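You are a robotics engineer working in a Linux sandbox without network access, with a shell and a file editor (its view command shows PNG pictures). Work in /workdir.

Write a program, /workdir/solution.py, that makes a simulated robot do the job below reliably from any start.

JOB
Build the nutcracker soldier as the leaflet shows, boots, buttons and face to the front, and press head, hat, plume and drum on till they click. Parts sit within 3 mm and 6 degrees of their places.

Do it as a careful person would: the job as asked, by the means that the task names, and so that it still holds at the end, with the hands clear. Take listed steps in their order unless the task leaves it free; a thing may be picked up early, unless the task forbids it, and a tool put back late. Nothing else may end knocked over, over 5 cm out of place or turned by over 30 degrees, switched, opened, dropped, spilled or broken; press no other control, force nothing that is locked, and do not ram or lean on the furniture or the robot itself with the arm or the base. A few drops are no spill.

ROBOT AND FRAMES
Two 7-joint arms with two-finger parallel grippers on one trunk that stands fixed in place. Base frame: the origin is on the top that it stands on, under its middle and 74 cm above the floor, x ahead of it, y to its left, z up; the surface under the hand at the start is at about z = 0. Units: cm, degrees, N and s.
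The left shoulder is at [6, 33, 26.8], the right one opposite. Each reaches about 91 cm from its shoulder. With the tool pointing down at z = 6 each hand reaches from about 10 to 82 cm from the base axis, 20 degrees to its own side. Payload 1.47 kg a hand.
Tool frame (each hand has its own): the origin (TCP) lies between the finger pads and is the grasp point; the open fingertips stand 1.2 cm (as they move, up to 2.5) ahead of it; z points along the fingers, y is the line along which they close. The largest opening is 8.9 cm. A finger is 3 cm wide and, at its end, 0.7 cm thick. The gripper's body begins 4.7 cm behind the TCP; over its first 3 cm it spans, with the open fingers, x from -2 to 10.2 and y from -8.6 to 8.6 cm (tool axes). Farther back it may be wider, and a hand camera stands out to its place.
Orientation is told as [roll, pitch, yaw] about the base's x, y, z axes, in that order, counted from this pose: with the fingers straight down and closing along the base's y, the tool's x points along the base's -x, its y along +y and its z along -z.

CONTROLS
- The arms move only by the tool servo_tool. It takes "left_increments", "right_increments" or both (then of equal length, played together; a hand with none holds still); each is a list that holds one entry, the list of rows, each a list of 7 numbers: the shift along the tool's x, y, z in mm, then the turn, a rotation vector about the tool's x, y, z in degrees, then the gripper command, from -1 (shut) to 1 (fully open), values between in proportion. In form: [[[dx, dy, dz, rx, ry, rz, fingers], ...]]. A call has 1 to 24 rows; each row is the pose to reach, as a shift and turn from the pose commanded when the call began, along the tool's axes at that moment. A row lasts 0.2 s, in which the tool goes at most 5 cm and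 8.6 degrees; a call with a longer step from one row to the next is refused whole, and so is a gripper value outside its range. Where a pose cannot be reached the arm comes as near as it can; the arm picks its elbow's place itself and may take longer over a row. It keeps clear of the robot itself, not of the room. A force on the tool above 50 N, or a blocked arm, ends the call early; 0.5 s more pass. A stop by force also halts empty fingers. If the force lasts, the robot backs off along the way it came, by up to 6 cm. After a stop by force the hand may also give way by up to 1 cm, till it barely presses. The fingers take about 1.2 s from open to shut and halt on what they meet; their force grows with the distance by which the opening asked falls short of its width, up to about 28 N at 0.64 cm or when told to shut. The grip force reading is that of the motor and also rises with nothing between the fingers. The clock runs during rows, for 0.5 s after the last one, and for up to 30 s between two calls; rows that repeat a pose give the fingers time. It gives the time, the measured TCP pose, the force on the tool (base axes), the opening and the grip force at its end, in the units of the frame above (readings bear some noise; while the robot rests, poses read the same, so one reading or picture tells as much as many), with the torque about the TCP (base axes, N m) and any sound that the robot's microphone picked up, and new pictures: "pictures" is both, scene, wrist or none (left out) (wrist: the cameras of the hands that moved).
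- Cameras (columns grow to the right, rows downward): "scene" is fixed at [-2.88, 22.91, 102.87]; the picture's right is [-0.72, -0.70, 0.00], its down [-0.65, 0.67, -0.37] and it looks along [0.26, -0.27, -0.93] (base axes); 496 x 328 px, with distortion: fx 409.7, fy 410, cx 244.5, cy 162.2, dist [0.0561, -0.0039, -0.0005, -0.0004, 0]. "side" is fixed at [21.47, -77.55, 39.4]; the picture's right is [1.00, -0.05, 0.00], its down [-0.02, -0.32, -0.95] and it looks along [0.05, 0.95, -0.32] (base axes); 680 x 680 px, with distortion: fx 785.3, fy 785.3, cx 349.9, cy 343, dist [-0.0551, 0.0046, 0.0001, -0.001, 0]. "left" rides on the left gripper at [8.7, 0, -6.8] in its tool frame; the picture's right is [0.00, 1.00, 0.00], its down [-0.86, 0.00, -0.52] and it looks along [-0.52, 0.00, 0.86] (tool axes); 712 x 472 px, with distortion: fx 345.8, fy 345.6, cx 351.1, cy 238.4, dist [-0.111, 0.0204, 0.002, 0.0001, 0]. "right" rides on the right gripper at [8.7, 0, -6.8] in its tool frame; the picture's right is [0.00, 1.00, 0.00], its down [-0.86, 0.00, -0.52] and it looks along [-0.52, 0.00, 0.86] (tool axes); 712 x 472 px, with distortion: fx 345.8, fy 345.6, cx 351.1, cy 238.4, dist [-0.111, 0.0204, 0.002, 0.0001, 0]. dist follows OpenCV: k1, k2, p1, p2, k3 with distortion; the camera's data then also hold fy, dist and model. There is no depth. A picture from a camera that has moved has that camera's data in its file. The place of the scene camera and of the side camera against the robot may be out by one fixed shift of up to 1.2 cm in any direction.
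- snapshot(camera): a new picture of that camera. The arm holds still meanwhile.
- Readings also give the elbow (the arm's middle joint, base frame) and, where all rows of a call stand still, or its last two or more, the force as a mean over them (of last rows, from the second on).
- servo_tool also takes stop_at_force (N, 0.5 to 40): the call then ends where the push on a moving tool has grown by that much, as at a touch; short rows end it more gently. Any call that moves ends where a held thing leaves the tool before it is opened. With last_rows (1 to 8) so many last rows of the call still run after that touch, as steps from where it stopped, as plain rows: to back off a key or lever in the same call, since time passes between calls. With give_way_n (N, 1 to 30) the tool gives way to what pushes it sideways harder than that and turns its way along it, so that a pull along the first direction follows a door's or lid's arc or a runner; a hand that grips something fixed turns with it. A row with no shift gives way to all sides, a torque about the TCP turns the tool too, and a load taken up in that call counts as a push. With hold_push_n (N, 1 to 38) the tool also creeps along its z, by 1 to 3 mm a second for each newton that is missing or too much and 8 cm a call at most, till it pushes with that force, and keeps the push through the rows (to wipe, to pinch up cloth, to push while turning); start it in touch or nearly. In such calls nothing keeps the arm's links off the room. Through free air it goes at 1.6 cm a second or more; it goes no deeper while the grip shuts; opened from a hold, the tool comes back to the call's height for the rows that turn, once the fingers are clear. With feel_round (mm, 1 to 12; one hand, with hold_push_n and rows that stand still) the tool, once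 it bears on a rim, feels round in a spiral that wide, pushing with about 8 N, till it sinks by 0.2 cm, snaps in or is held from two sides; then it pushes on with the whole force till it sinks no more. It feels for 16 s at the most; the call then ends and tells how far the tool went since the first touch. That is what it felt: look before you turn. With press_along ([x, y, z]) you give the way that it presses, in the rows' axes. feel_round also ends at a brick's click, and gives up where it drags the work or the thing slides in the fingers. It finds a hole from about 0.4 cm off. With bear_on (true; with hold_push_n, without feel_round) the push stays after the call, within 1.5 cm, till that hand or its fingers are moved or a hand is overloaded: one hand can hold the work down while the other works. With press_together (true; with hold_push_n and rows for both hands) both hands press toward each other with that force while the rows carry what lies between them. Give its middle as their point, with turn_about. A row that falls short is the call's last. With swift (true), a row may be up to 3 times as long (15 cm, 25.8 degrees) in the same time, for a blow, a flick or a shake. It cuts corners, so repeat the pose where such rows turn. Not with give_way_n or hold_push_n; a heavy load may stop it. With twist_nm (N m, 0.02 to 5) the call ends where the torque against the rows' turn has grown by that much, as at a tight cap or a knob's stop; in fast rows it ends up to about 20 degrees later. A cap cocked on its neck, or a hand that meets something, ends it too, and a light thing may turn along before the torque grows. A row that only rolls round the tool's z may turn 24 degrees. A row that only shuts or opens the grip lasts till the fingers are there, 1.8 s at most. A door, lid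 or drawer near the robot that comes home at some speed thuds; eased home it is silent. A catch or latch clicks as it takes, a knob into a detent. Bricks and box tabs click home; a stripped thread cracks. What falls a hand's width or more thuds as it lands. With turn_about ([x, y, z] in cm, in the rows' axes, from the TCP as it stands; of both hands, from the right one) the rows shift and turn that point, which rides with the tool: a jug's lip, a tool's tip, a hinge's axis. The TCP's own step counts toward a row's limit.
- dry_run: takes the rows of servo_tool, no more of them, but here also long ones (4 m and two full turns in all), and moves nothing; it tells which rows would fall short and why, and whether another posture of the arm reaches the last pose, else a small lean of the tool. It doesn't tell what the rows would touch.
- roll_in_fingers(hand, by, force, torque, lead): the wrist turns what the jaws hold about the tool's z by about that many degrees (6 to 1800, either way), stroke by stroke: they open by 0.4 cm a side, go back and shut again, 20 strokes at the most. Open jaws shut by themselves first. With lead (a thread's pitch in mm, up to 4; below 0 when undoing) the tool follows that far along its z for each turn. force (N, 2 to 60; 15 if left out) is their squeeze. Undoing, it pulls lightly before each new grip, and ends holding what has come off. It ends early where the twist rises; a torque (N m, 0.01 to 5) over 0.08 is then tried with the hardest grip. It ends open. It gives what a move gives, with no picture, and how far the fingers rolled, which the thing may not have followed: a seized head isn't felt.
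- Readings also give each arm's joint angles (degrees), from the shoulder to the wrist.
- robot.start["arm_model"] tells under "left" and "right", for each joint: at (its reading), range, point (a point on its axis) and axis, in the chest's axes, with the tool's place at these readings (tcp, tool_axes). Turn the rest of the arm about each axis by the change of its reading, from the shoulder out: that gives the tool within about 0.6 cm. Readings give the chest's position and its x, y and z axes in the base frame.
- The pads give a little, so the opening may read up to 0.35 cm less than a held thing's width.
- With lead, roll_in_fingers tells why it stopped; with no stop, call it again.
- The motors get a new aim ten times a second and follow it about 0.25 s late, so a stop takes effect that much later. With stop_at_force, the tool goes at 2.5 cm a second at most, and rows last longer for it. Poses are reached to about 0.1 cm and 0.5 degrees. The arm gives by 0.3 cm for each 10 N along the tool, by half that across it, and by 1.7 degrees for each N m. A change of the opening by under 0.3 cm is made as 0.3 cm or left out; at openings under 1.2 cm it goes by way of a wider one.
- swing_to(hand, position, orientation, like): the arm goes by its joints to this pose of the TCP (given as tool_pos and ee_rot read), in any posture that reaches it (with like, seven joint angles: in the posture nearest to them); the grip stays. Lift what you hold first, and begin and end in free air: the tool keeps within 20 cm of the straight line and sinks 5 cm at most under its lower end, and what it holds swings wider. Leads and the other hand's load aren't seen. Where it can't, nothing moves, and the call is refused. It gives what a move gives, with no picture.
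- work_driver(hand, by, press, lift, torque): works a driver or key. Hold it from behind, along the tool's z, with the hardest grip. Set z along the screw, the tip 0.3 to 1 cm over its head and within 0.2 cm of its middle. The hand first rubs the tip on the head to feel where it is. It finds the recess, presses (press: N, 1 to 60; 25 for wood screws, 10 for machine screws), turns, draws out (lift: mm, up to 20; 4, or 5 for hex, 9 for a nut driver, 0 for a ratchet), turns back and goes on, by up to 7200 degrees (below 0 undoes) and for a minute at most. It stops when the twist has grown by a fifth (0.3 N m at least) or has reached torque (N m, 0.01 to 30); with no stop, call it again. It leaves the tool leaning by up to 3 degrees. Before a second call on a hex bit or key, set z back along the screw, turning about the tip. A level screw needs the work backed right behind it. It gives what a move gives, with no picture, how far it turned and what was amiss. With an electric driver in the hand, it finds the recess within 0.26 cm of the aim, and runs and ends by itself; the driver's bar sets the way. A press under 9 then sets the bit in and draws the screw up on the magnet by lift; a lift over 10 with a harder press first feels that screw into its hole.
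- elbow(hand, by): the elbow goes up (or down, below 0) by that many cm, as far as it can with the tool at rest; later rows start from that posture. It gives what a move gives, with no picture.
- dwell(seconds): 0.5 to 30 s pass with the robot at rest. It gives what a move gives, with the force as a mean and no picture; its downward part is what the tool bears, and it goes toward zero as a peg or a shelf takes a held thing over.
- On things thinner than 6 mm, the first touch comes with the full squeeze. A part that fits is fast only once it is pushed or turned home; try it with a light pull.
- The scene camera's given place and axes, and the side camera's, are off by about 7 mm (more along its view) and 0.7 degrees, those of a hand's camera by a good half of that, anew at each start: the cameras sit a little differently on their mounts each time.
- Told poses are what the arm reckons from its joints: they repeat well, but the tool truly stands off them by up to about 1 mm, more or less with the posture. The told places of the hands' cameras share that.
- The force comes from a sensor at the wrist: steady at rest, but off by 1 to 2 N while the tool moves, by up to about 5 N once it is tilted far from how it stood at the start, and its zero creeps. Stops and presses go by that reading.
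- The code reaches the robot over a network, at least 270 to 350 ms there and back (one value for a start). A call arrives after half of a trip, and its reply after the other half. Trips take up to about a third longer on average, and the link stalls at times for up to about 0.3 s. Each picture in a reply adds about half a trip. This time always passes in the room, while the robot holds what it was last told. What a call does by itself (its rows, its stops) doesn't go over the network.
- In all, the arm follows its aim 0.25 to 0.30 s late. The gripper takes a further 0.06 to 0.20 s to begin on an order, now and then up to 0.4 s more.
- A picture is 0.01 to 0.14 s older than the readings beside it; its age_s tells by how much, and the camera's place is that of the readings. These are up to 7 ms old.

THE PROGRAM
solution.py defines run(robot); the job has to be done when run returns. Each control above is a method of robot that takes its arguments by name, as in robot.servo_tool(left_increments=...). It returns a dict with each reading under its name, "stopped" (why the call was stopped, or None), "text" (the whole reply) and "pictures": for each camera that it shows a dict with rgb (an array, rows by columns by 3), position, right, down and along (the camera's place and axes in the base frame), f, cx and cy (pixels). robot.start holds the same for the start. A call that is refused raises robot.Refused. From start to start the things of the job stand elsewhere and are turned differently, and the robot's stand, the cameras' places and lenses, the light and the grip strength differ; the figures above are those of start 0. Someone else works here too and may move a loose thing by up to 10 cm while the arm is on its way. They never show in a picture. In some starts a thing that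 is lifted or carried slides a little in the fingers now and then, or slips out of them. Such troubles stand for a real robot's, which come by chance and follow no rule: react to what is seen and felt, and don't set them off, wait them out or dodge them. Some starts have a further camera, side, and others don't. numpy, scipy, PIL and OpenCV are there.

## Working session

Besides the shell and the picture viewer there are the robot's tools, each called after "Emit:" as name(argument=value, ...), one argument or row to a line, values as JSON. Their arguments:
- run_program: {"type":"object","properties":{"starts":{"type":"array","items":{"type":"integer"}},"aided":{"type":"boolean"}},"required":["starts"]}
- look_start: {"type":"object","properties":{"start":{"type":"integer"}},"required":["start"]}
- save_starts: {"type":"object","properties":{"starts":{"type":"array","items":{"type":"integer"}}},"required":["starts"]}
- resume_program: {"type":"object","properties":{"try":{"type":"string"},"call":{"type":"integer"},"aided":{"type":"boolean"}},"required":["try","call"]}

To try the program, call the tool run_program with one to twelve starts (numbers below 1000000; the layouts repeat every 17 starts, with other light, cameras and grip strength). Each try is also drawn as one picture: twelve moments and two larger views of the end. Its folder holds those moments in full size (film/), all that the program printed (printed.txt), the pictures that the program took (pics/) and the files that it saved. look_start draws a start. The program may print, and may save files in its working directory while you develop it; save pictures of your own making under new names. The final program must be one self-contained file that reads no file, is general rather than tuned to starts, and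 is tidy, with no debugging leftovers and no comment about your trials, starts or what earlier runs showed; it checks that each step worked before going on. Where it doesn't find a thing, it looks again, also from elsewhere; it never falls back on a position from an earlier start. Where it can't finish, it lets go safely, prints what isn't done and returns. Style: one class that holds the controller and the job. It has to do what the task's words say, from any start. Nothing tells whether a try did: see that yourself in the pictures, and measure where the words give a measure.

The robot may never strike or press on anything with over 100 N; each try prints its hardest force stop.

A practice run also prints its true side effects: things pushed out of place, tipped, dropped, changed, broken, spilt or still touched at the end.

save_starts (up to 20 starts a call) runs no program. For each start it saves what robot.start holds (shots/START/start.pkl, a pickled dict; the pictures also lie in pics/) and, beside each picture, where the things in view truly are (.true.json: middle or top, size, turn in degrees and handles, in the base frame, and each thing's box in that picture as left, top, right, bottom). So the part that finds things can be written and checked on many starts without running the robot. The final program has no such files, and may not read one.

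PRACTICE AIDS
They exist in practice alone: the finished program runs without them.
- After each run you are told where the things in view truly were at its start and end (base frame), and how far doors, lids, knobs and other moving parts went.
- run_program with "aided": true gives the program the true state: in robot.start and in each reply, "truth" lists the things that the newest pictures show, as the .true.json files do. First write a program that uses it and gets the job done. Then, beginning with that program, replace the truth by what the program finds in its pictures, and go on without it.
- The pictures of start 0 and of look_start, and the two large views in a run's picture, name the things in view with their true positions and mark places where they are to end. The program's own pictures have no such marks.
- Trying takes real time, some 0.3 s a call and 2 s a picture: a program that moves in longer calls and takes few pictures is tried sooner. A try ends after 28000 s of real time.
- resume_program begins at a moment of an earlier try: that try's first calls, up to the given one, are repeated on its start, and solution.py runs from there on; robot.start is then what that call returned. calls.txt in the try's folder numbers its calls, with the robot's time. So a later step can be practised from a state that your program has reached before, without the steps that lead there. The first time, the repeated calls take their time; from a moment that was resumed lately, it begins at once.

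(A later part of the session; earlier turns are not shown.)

View /workdir/view/scenes0.png

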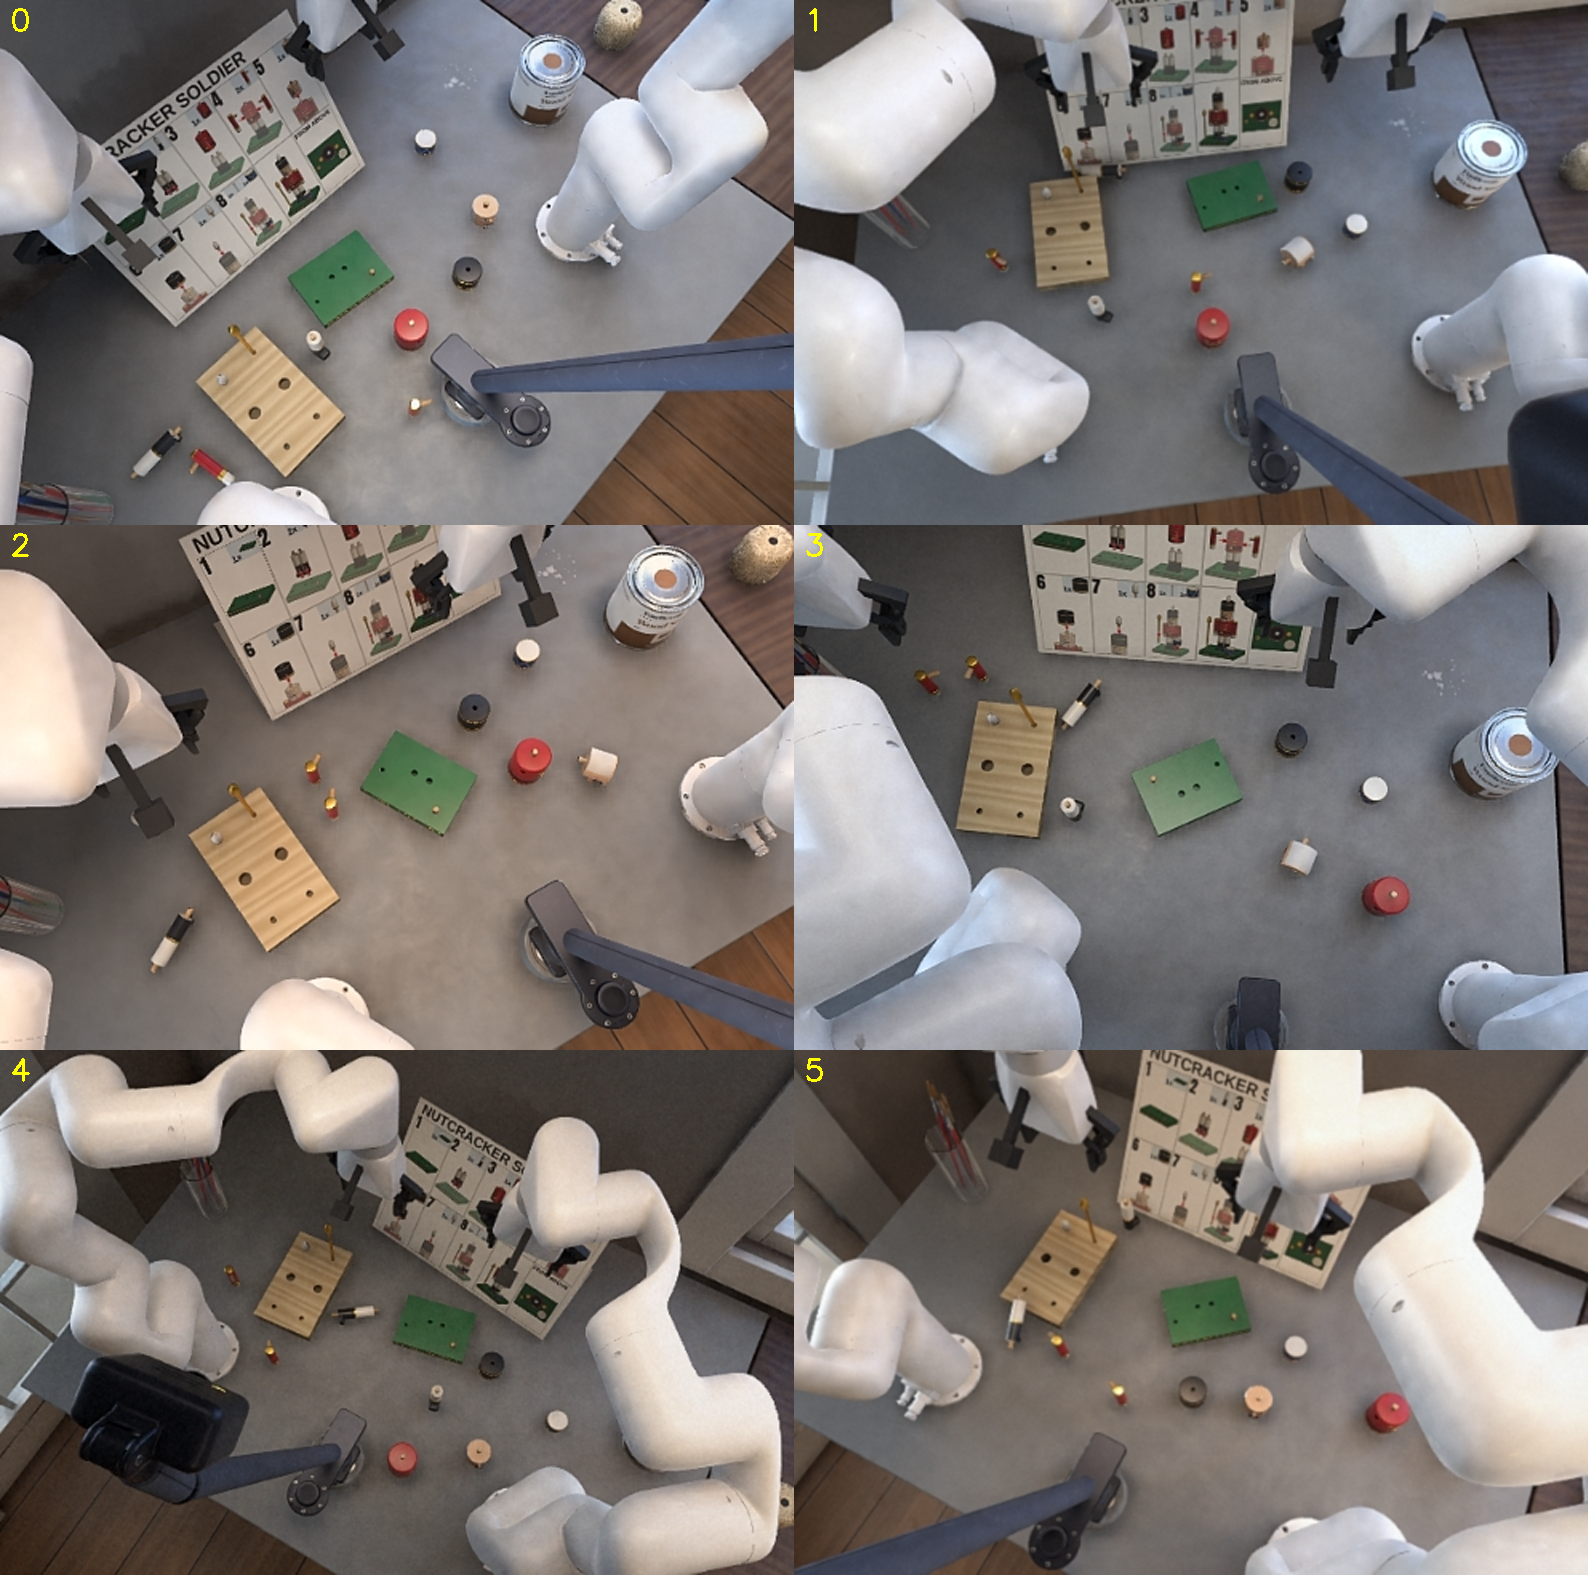

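View /workdir/view/scenes1.png

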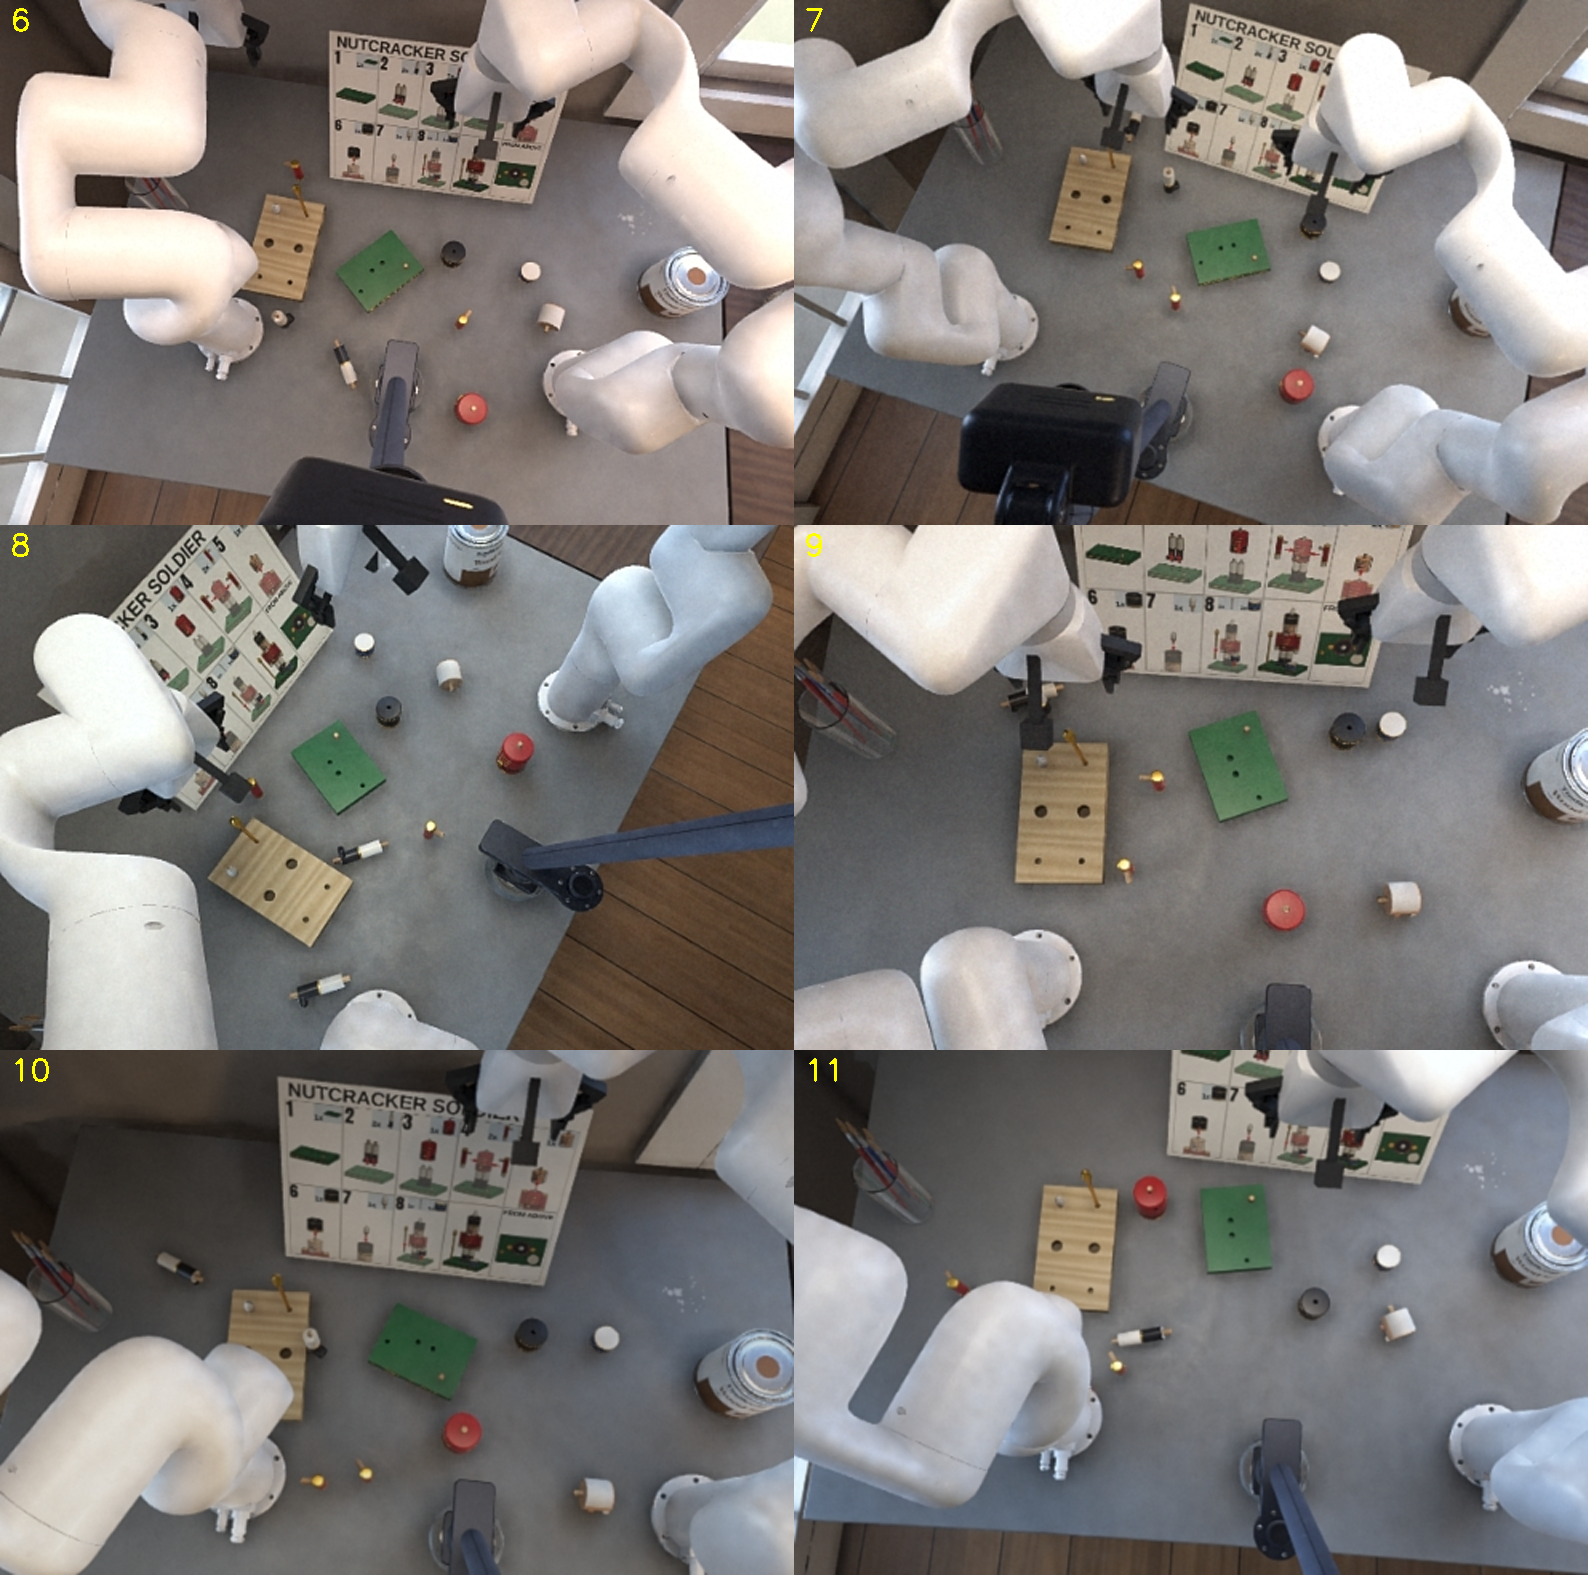

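View /workdir/view/scenes2.png

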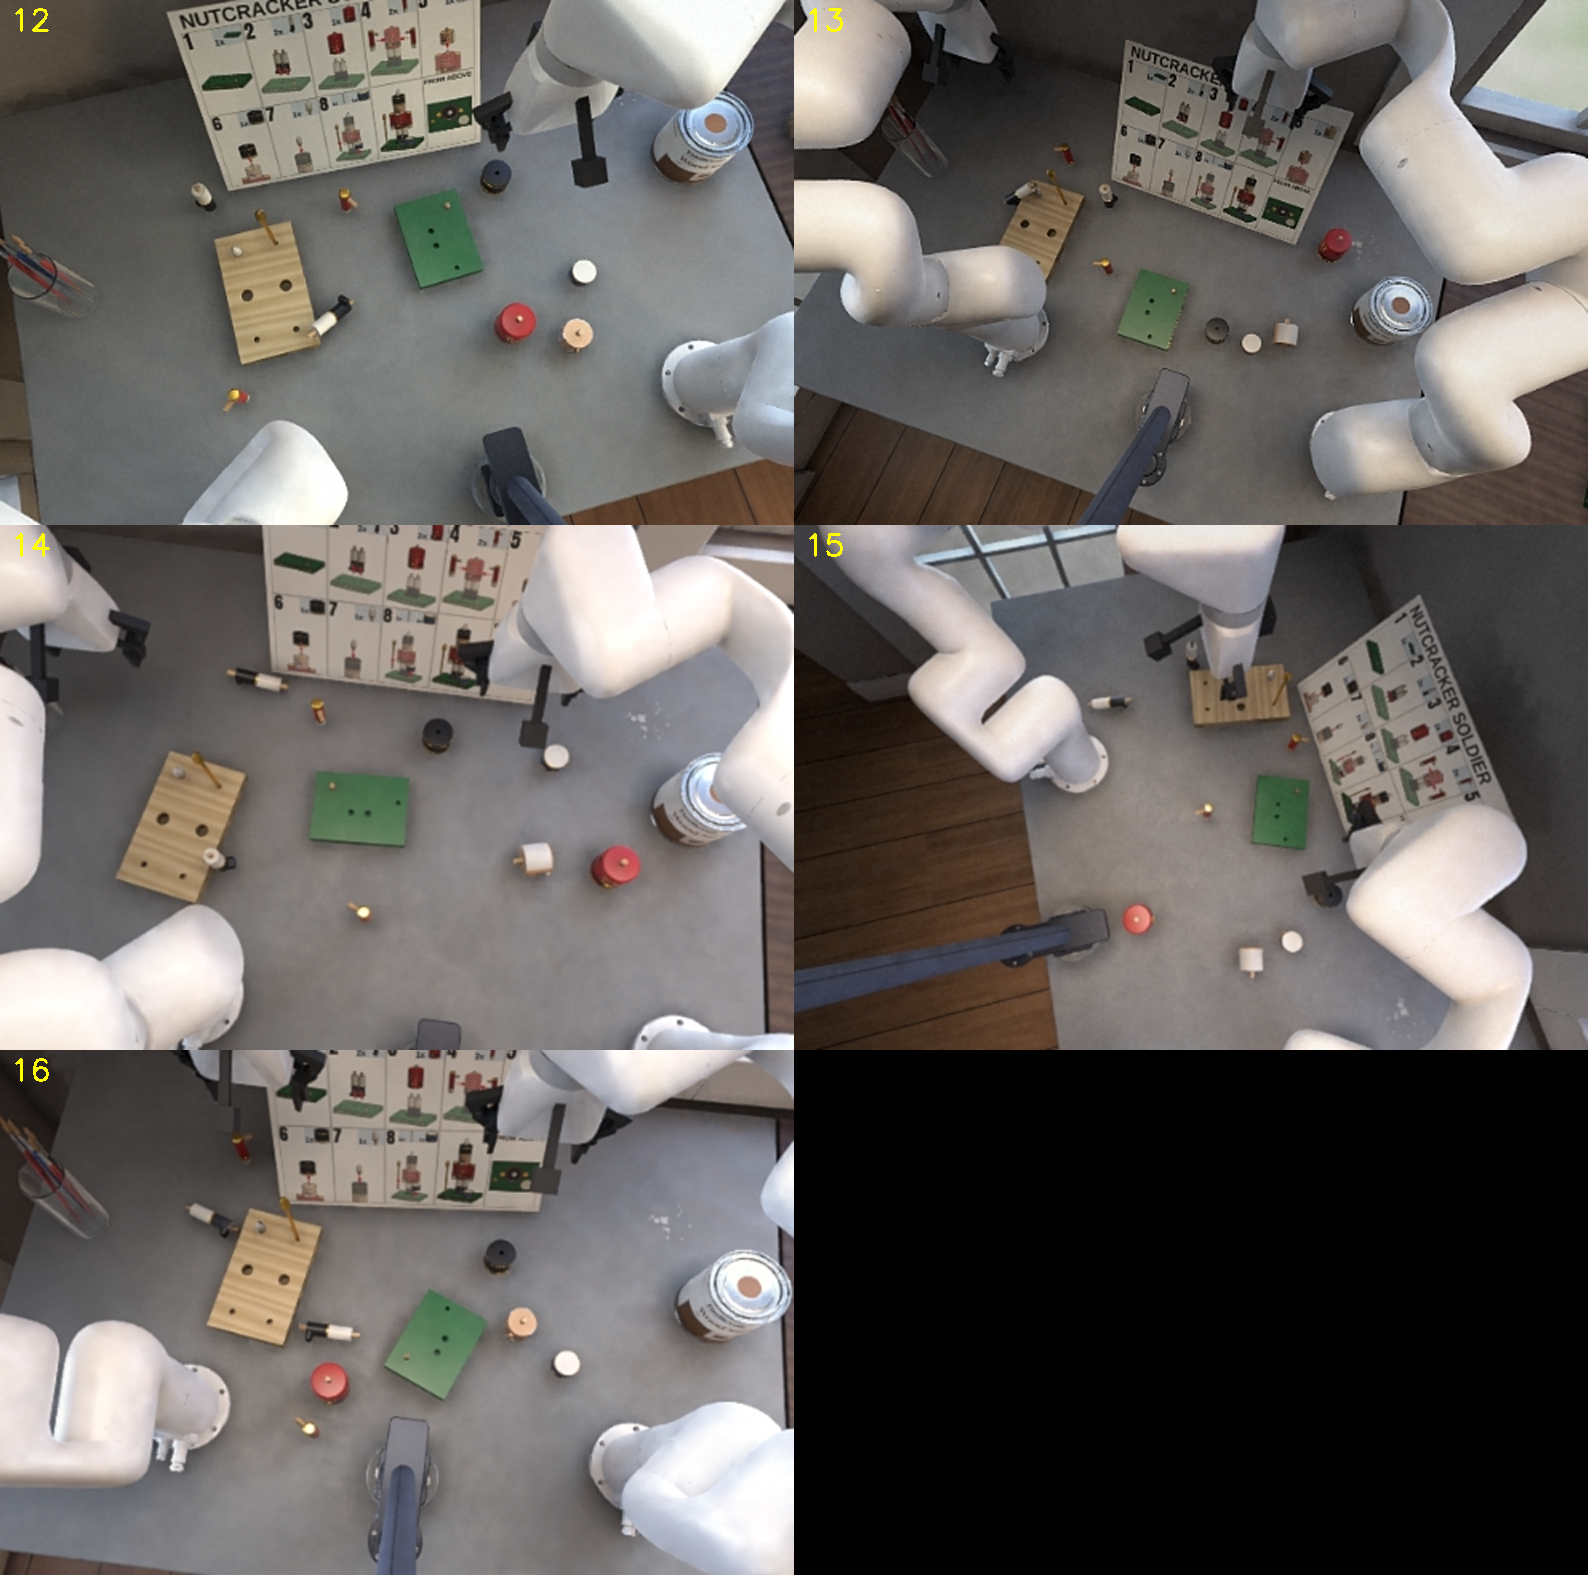

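Emit:
look_start(
  start=13,
)

```text
clock: 0.0
left_tool_pos: [44.15, 48.13, 26.93]
left_ee_rot: [0.0, 0.0, 0.0]
left_wrist_force: [0.0, 0.0, 0.0]
left_moment: [0.0, 0.0, 0.0]
left_opening: 8.87
left_gripper_force: 0.0
left_joint angles: [-27.5, -12.8, 5.4, 123.6, 1.3, 69.2, 157.3]
left_elbow: [5.0, 31.88, 56.52]
right_tool_pos: [46.27, -0.72, 34.95]
right_ee_rot: [0.0, 0.0, 0.0]
right_wrist_force: [0.0, 0.0, 0.0]
right_moment: [0.0, 0.0, 0.0]
right_opening: 8.87
right_gripper_force: 0.1
right_joint angles: [26.9, 8.0, 13.0, 87.5, -1.8, 84.6, -140.0]
right_elbow: [13.62, -27.8, 55.07]
chest position: [-0.0, 0.02, 26.8]
chest axes: [[1.0, 0.0, 0.0], [0.0, 1.0, 0.0], [0.0, 0.0, 1.0]]
pictures: runs/002_start13/pics/000_scene.png, runs/002_start13/pics/000_right.png, runs/002_start13/pics/000_left.png, runs/002_start13/pics/000_side.png
```

```bash
cd /workdir; python3 -c "
import cv2,numpy as np
for k,ss in enumerate([range(0,6),range(6,12),range(12,17)]):
    ims=[cv2.imread(f'shots/{s}/pics/000_side.png') for s in ss]
    for s,i in zip(ss,ims): cv2.putText(i,str(s),(10,30),0,1,(0,255,255),2)
    while len(ims)<6: ims.append(ims[0]*0)
    cv2.imwrite(f'view/sides{k}.png',np.vstack([np.hstack(ims[i:i+3]) for i in (0,3)]))
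"
```

```text
(no output)
```

View /workdir/view/sides2.png

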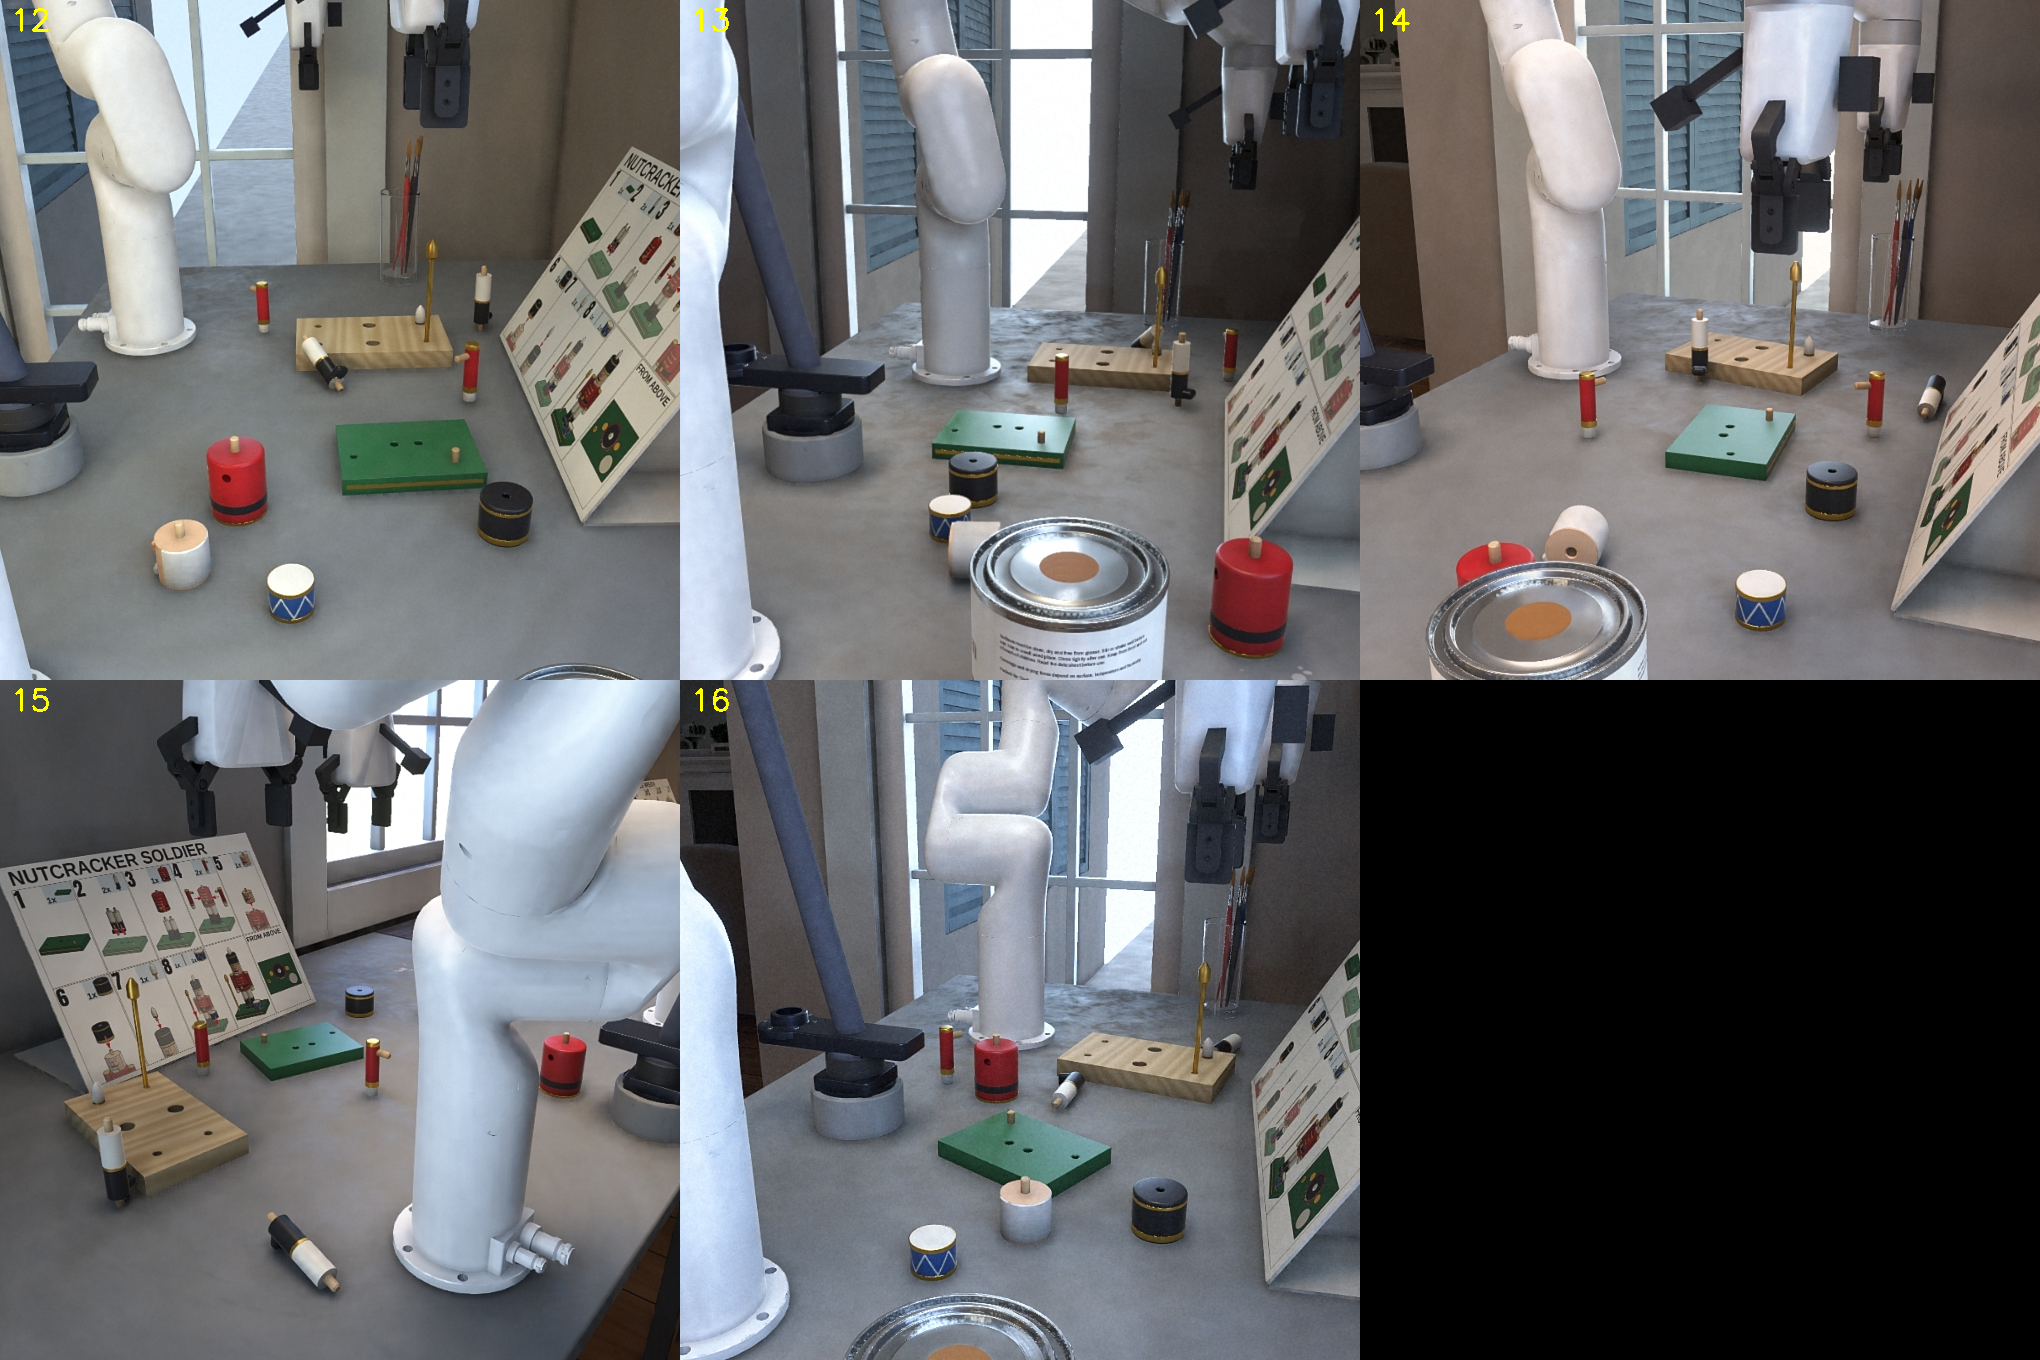

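```bash
cd /workdir; cat > solution.py <<'E'
import numpy as np, pickle, os, sys, time
from scipy.spatial.transform import Rotation as Rot
R0=np.diag([-1.,1,-1])
def pose(r,h):
    return np.array(r[h+'_tool_pos'],float), Rot.from_euler('xyz',r[h+'_ee_rot'],degrees=True).as_matrix()@R0
class C:
    def __init__(s,robot):
        s.r=robot; s.last=robot.start; s.g={'left':1,'right':1}; s.log=[]
    def move(s,h,p,R,pic='none',**kw):
        p0,Ra=pose(s.last,h)
        d=Ra.T@(np.array(p)-p0); rv=Rot.from_matrix(Ra.T@R).as_rotvec(degrees=True)
        n=int(max(2,np.linalg.norm(d)/3.5+1,np.linalg.norm(rv)/7.5+1))
        n=min(n,24)
        rows=[[*(d*10*k/n),*(rv*k/n),s.g[h]] for k in range(1,n+1)]
        s.last=s.r.servo_tool(**{h+'_increments':[[list(map(float,x)) for x in rows]]},pictures=pic,**kw)
        print(s.last['text']); s.log.append(s.last)
    def look(s,h,target,direction,dist,pic='wrist'):
        a=np.array(direction,float); a/=np.linalg.norm(a)
        right=np.cross([0,0,1],a); right/=np.linalg.norm(right)
        down=np.cross(a,right)
        Rc=np.array([[0,1,0],[-.856,0,-.517],[-.517,0,.856]]).T
        R=np.array([right,down,a]).T@Rc.T
        p=np.array(target)-a*dist-R@np.array([8.7,0,-6.8])
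        s.move(h,p,Rot.from_matrix(R).as_matrix(),pic)
def run(robot):
    print(os.getcwd(), os.listdir('.'), os.path.exists('/workdir/dev'), dir(robot))
    c=C(robot)
    c.move('left',[30,35,35],R0)
    c.move('right',[33,-10,33],R0)
    for y in (-10,0,10,19):
        for z in (19,10):
            c.look('right',[40.7+z*0.58,y,z-3],[.8,0,-.6],18)
    print(c.last.keys())
    pickle.dump(c.log,open('log.pkl','wb'))
E
```

```text
(no output)
```

Emit:
run_program(
  starts=[0],
  aided=true,
)

```text
start 0: the program ran to its end; ended at 20 s after 10 calls; force stops 0; side effects: none; picture: runs/003_start0/film.png
truly, at the start (base frame, cm): nutcracker plinth middle [27.9, 0.7, 1.6], turned -99.0 degrees; booted leg middle [27.8, 38.4, 1.1], turned 180.0 degrees; booted leg middle [21.4, 11.7, 4.8], turned -87.0 degrees; soldier coat middle [13.2, -0.2, 3.9], turned -19.0 degrees; soldier arm middle [4.2, 7.6, 3.7], turned 60.0 degrees; soldier arm middle [20.4, 35.2, 0.7], turned -81.0 degrees; gilt staff middle [28.7, 19.1, 8.3], turned -90.0 degrees; soldier head middle [18.4, -24.3, 2.6], turned -114.0 degrees; soldier hat middle [13.3, -13.8, 1.9], turned -120.0 degrees; hat plume middle [28.5, 25.0, 3.2], turned -90.0 degrees; toy drum middle [35.1, -27.6, 1.4], turned -72.0 degrees; nutcracker leaflet middle [50.3, 3.5, 13.3], turned -91.0 degrees; art brush middle [29.0, 48.2, 12.6], turned -72.0 degrees; art brush middle [30.0, 48.8, 12.6], turned -40.0 degrees; art brush middle [30.5, 50.5, 12.6], turned 8.0 degrees; drying rack middle [21.5, 22.0, 1.2], turned -90.0 degrees
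truly, at the end (base frame, cm): nutcracker plinth middle [27.9, 0.7, 1.6], turned -99.0 degrees; booted leg middle [27.8, 38.4, 1.1], turned 180.0 degrees; booted leg middle [21.4, 11.7, 4.8], turned -87.0 degrees; soldier coat middle [13.2, -0.2, 3.9], turned -19.0 degrees; soldier arm middle [4.2, 7.6, 3.7], turned 60.0 degrees; soldier arm middle [20.4, 35.2, 0.7], turned -81.0 degrees; gilt staff middle [28.7, 19.1, 8.3], turned -90.0 degrees; soldier head middle [18.4, -24.3, 2.6], turned -114.0 degrees; soldier hat middle [13.3, -13.8, 1.9], turned -120.0 degrees; hat plume middle [28.5, 25.0, 3.2], turned -90.0 degrees; toy drum middle [35.1, -27.6, 1.4], turned -72.0 degrees; nutcracker leaflet middle [50.3, 3.5, 13.3], turned -91.0 degrees; art brush middle [29.0, 48.2, 12.6], turned -72.0 degrees; art brush middle [30.0, 48.8, 12.6], turned -40.0 degrees; drying rack middle [21.5, 22.0, 1.2], turned -90.0 degrees; art brush middle [30.5, 50.5, 12.6], turned 8.0 degrees
eft_gripper_force: 0.0
left_joint angles: [54.7, -60.0, -29.9, 132.3, -26.2, 102.6, -147.4]
left_elbow: [-5.19, 53.41, 45.4]
right_tool_pos: [42.76, 9.95, 14.76]
right_ee_rot: [0.0, -22.0, -0.2]
right_wrist_force: [0.3, -0.4, -0.1]
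right_moment: [0.05, 0.04, 0.02]
right_opening: 8.88
right_gripper_force: 0.1
right_joint angles: [71.3, 16.4, -18.2, 115.8, -21.1, 37.5, -109.8]
right_elbow: [11.67, -21.1, 53.51]
right joints allow a turn about the tool's z of: [330.0, -70.0]
chest position: [-0.01, -0.01, 26.81]
chest axes: [[1.0, 0.0, 0.0], [0.0, 1.0, 0.0], [0.0, 0.0, 1.0]]
clock: 17.8
left_tool_pos: [29.98, 34.97, 34.98]
left_ee_rot: [0.0, 0.0, 0.0]
left_wrist_force: [-0.4, 0.3, 0.1]
left_moment: [-0.04, -0.07, -0.01]
left_opening: 8.88
left_gripper_force: 0.0
left_joint angles: [54.7, -59.9, -29.9, 132.3, -26.2, 102.6, -147.4]
left_elbow: [-5.19, 53.41, 45.4]
right_tool_pos: [47.85, 19.0, 23.76]
right_ee_rot: [0.0, -21.8, 0.4]
right_wrist_force: [0.2, -0.2, 0.0]
right_moment: [0.02, 0.02, 0.01]
right_opening: 8.88
right_gripper_force: 0.1
right_joint angles: [68.8, 30.5, -16.7, 80.3, -11.0, 57.9, -120.2]
right_elbow: [14.42, -15.59, 49.51]
right joints allow a turn about the tool's z of: [330.0, -60.0]
chest position: [-0.01, -0.01, 26.81]
chest axes: [[1.0, 0.0, 0.0], [0.0, 1.0, 0.0], [0.0, 0.0, 1.0]]
clock: 19.6
left_tool_pos: [29.97, 34.98, 34.98]
left_ee_rot: [0.0, 0.0, 0.0]
left_wrist_force: [-0.5, 0.3, 0.0]
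left_moment: [-0.05, -0.08, -0.01]
left_opening: 8.88
left_gripper_force: 0.2
left_joint angles: [54.7, -60.0, -29.9, 132.3, -26.2, 102.6, -147.4]
left_elbow: [-5.19, 53.41, 45.4]
right_tool_pos: [42.64, 19.0, 14.78]
right_ee_rot: [0.3, -22.1, -0.3]
right_wrist_force: [0.3, -0.2, -0.2]
right_moment: [0.02, 0.03, 0.01]
right_opening: 8.88
right_gripper_force: 0.0
right_joint angles: [73.2, 29.8, -16.0, 96.0, -15.8, 44.8, -109.5]
right_elbow: [12.8, -15.3, 49.7]
right joints allow a turn about the tool's z of: [320.0, -70.0]
chest position: [-0.01, -0.01, 26.81]
chest axes: [[1.0, 0.0, 0.0], [0.0, 1.0, 0.0], [0.0, 0.0, 1.0]]
dict_keys(['stopped', 'text', 'clock', 'left_tool_pos', 'left_ee_rot', 'left_wrist_force', 'left_moment', 'left_opening', 'left_gripper_force', 'left_joint angles', 'left_elbow', 'right_tool_pos', 'right_ee_rot', 'right_wrist_force', 'right_moment', 'right_opening', 'right_gripper_force', 'right_joint angles', 'right_elbow', "right joints allow a turn about the tool's z of", 'chest position', 'chest axes', 'truth', 'pictures'])
```

```bash
cd /workdir; ls -R runs/003_start0; head -3 runs/003_start0/printed.txt; cat runs/003_start0/calls.txt | cut -c1-200; cd runs/003_start0/pics; python3 -c "
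import cv2,numpy as np,glob
f=sorted(glob.glob('0*_right.png'))[1:]
ims=[cv2.imread(x)[::-1,::-1] for x in f]
ims=[cv2.imread(x) for x in f]
print(f)
cv2.imwrite('/workdir/view/a.png',np.vstack([np.hstack([ims[i] for i in (6,4,2)]),np.hstack([ims[i] for i in (7,5,3)]),np.hstack([ims[i] for i in (0,1,1)])]))
"
```

```text
runs/003_start0:
calls.txt
film
film.png
log.pkl
pics
printed.txt
solution.py

runs/003_start0/film:
00_0s.png
01_0s.png
02_6s.png
03_6s.png
04_6s.png
05_12s.png
06_12s.png
07_18s.png
08_18s.png
09_18s.png
10_20s.png
11_20s.png

runs/003_start0/pics:
000_left.json
000_left.png
000_right.json
000_right.png
000_scene.json
000_scene.png
000_side.json
000_side.png
003_right.json
003_right.png
005_right.json
005_right.png
006_right.json
006_right.png
007_right.json
007_right.png
009_right.json
009_right.png
010_right.json
010_right.png
011_right.json
011_right.png
013_right.json
013_right.png
/workdir/runs/003_start0 ['.link', 'solution.py', 'printed.txt', 'pics'] True ['Refused', '__class__', '__delattr__', '__dict__', '__dir__', '__doc__', '__eq__', '__firstlineno__', '__format__', '__ge__', '__getattr__', '__getattribute__', '__getstate__', '__gt__', '__hash__', '__init__', '__init_subclass__', '__le__', '__lt__', '__module__', '__ne__', '__new__', '__reduce__', '__reduce_ex__', '__repr__', '__setattr__', '__sizeof__', '__static_attributes__', '__str__', '__subclasshook__', '__weakref__', '_answer', '_n', 'start']
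clock: 2.1
left_tool_pos: [29.97, 34.99, 34.99]
1 2.1 s servo_tool
2 4.0 s servo_tool
3 6.1 s servo_tool
4 7.8 s servo_tool
5 10.0 s servo_tool
6 11.7 s servo_tool
7 14.0 s servo_tool
8 15.8 s servo_tool
9 17.8 s servo_tool
10 19.6 s servo_tool
['003_right.png', '005_right.png', '006_right.png', '007_right.png', '009_right.png', '010_right.png', '011_right.png', '013_right.png']
```

View /workdir/view/a.png

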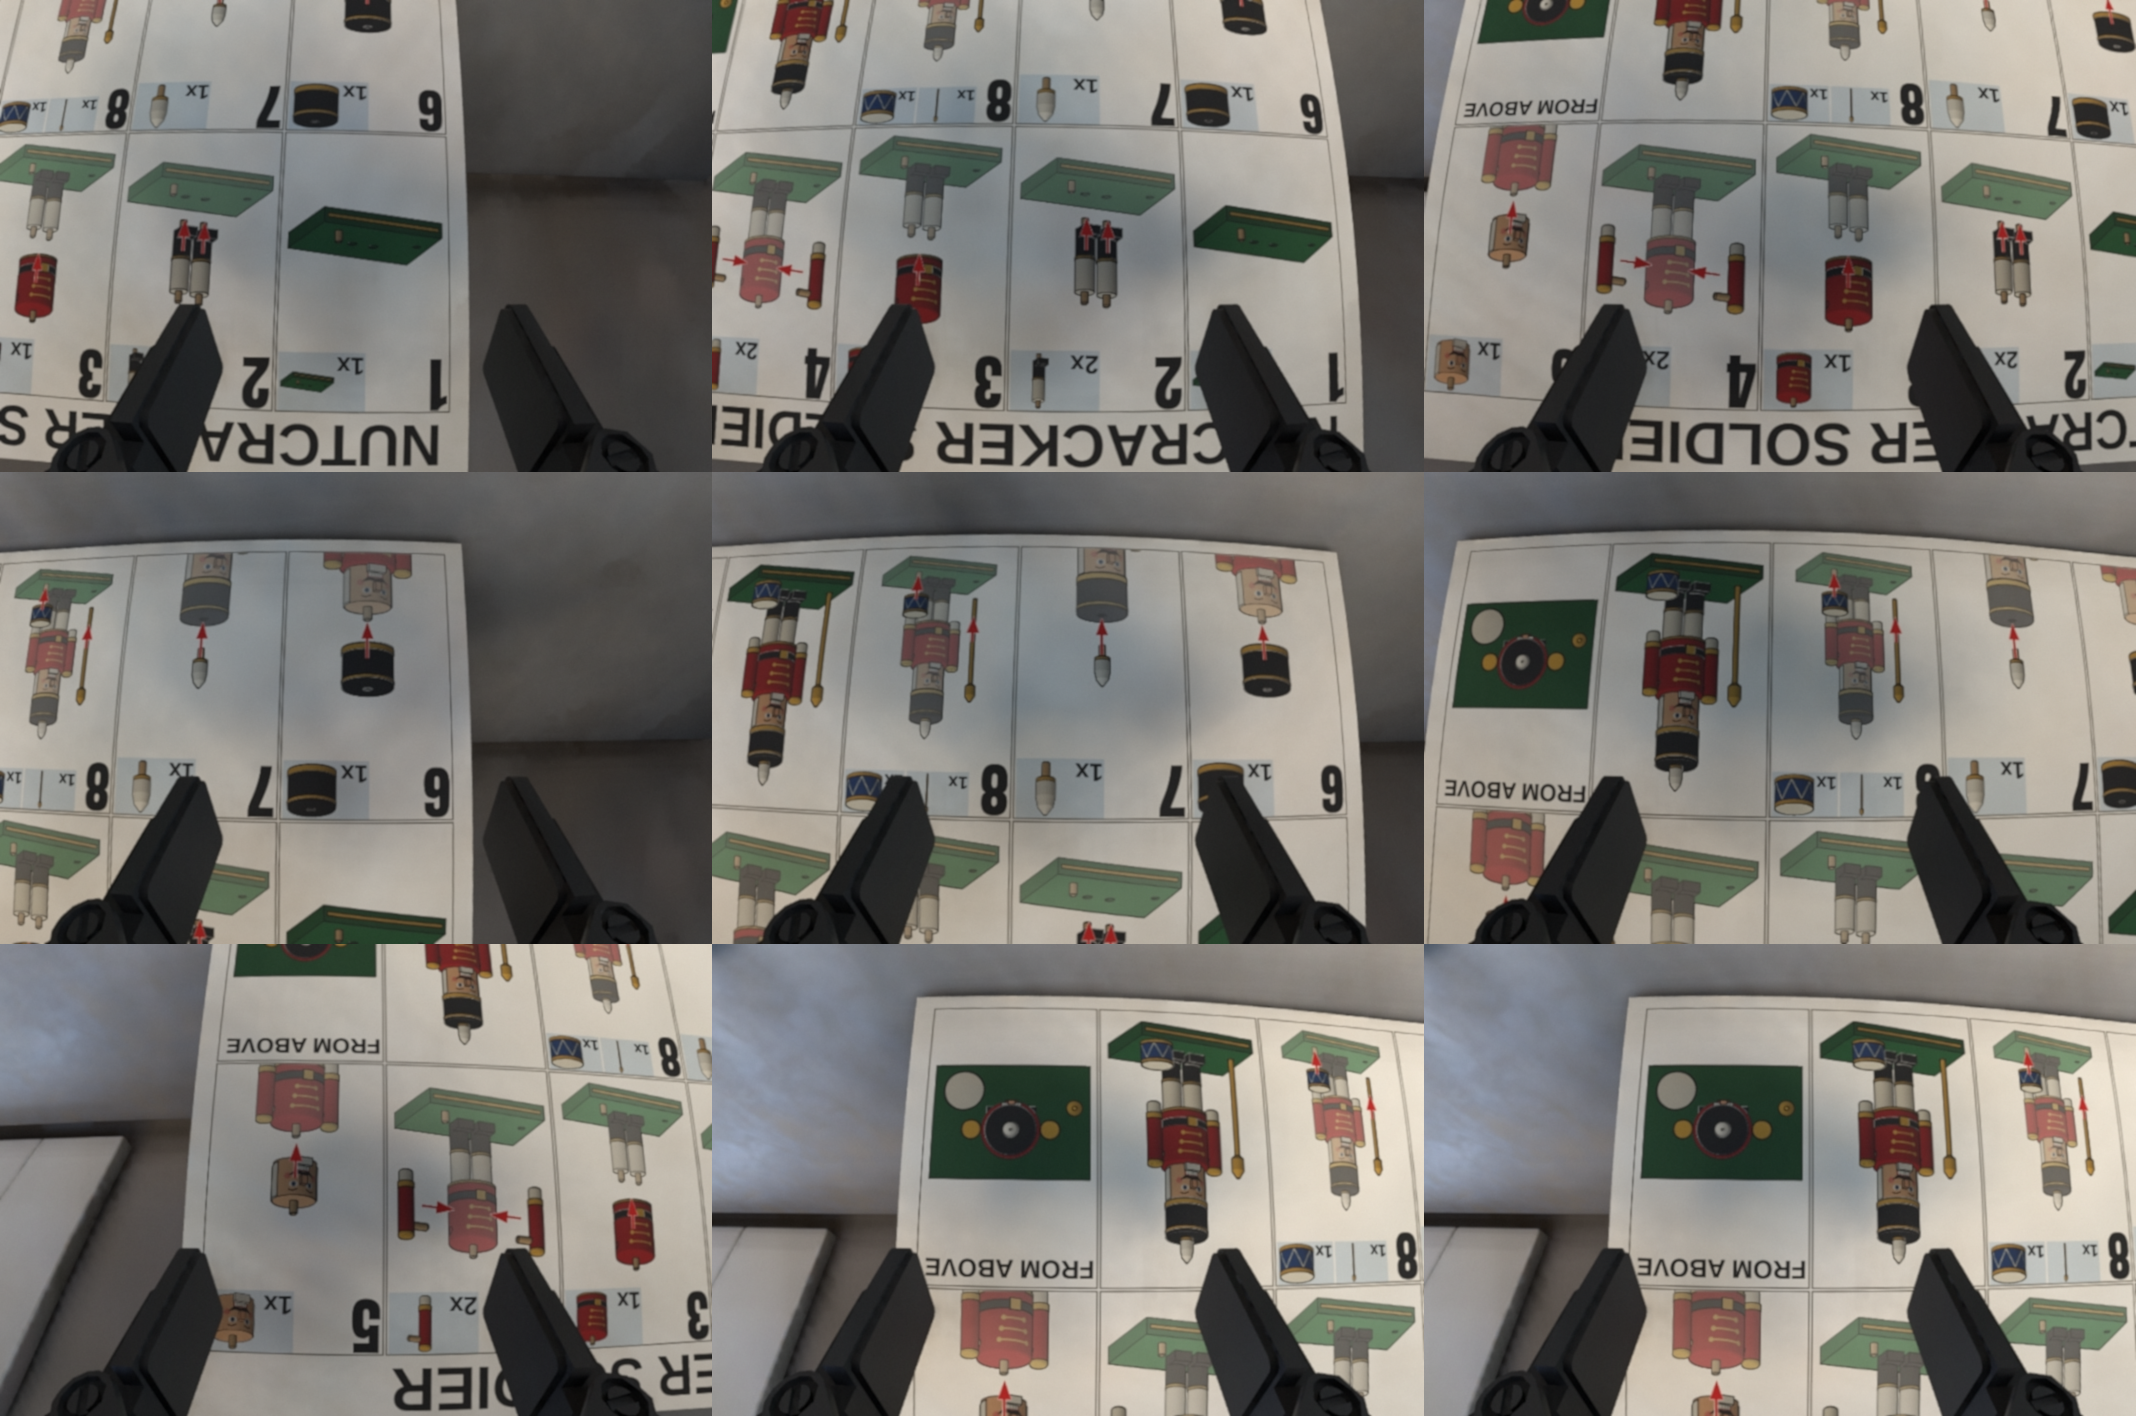

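```bash
cd /workdir/runs/003_start0/pics; python3 -c "
import cv2,numpy as np,glob
a=cv2.imread('005_right.png')[::-1,::-1][130:420,50:500]
b=cv2.imread('006_right.png')[::-1,::-1][80:370,50:680]
a=cv2.resize(a,None,fx=3.5,fy=3.5,interpolation=cv2.INTER_CUBIC); b=cv2.resize(b,None,fx=2.5,fy=2.5,interpolation=cv2.INTER_CUBIC)
cv2.imwrite('/workdir/view/a.png',np.clip(np.vstack([a,b])*1.35,0,255).astype('uint8'))
"
```

```text
(no output)
```

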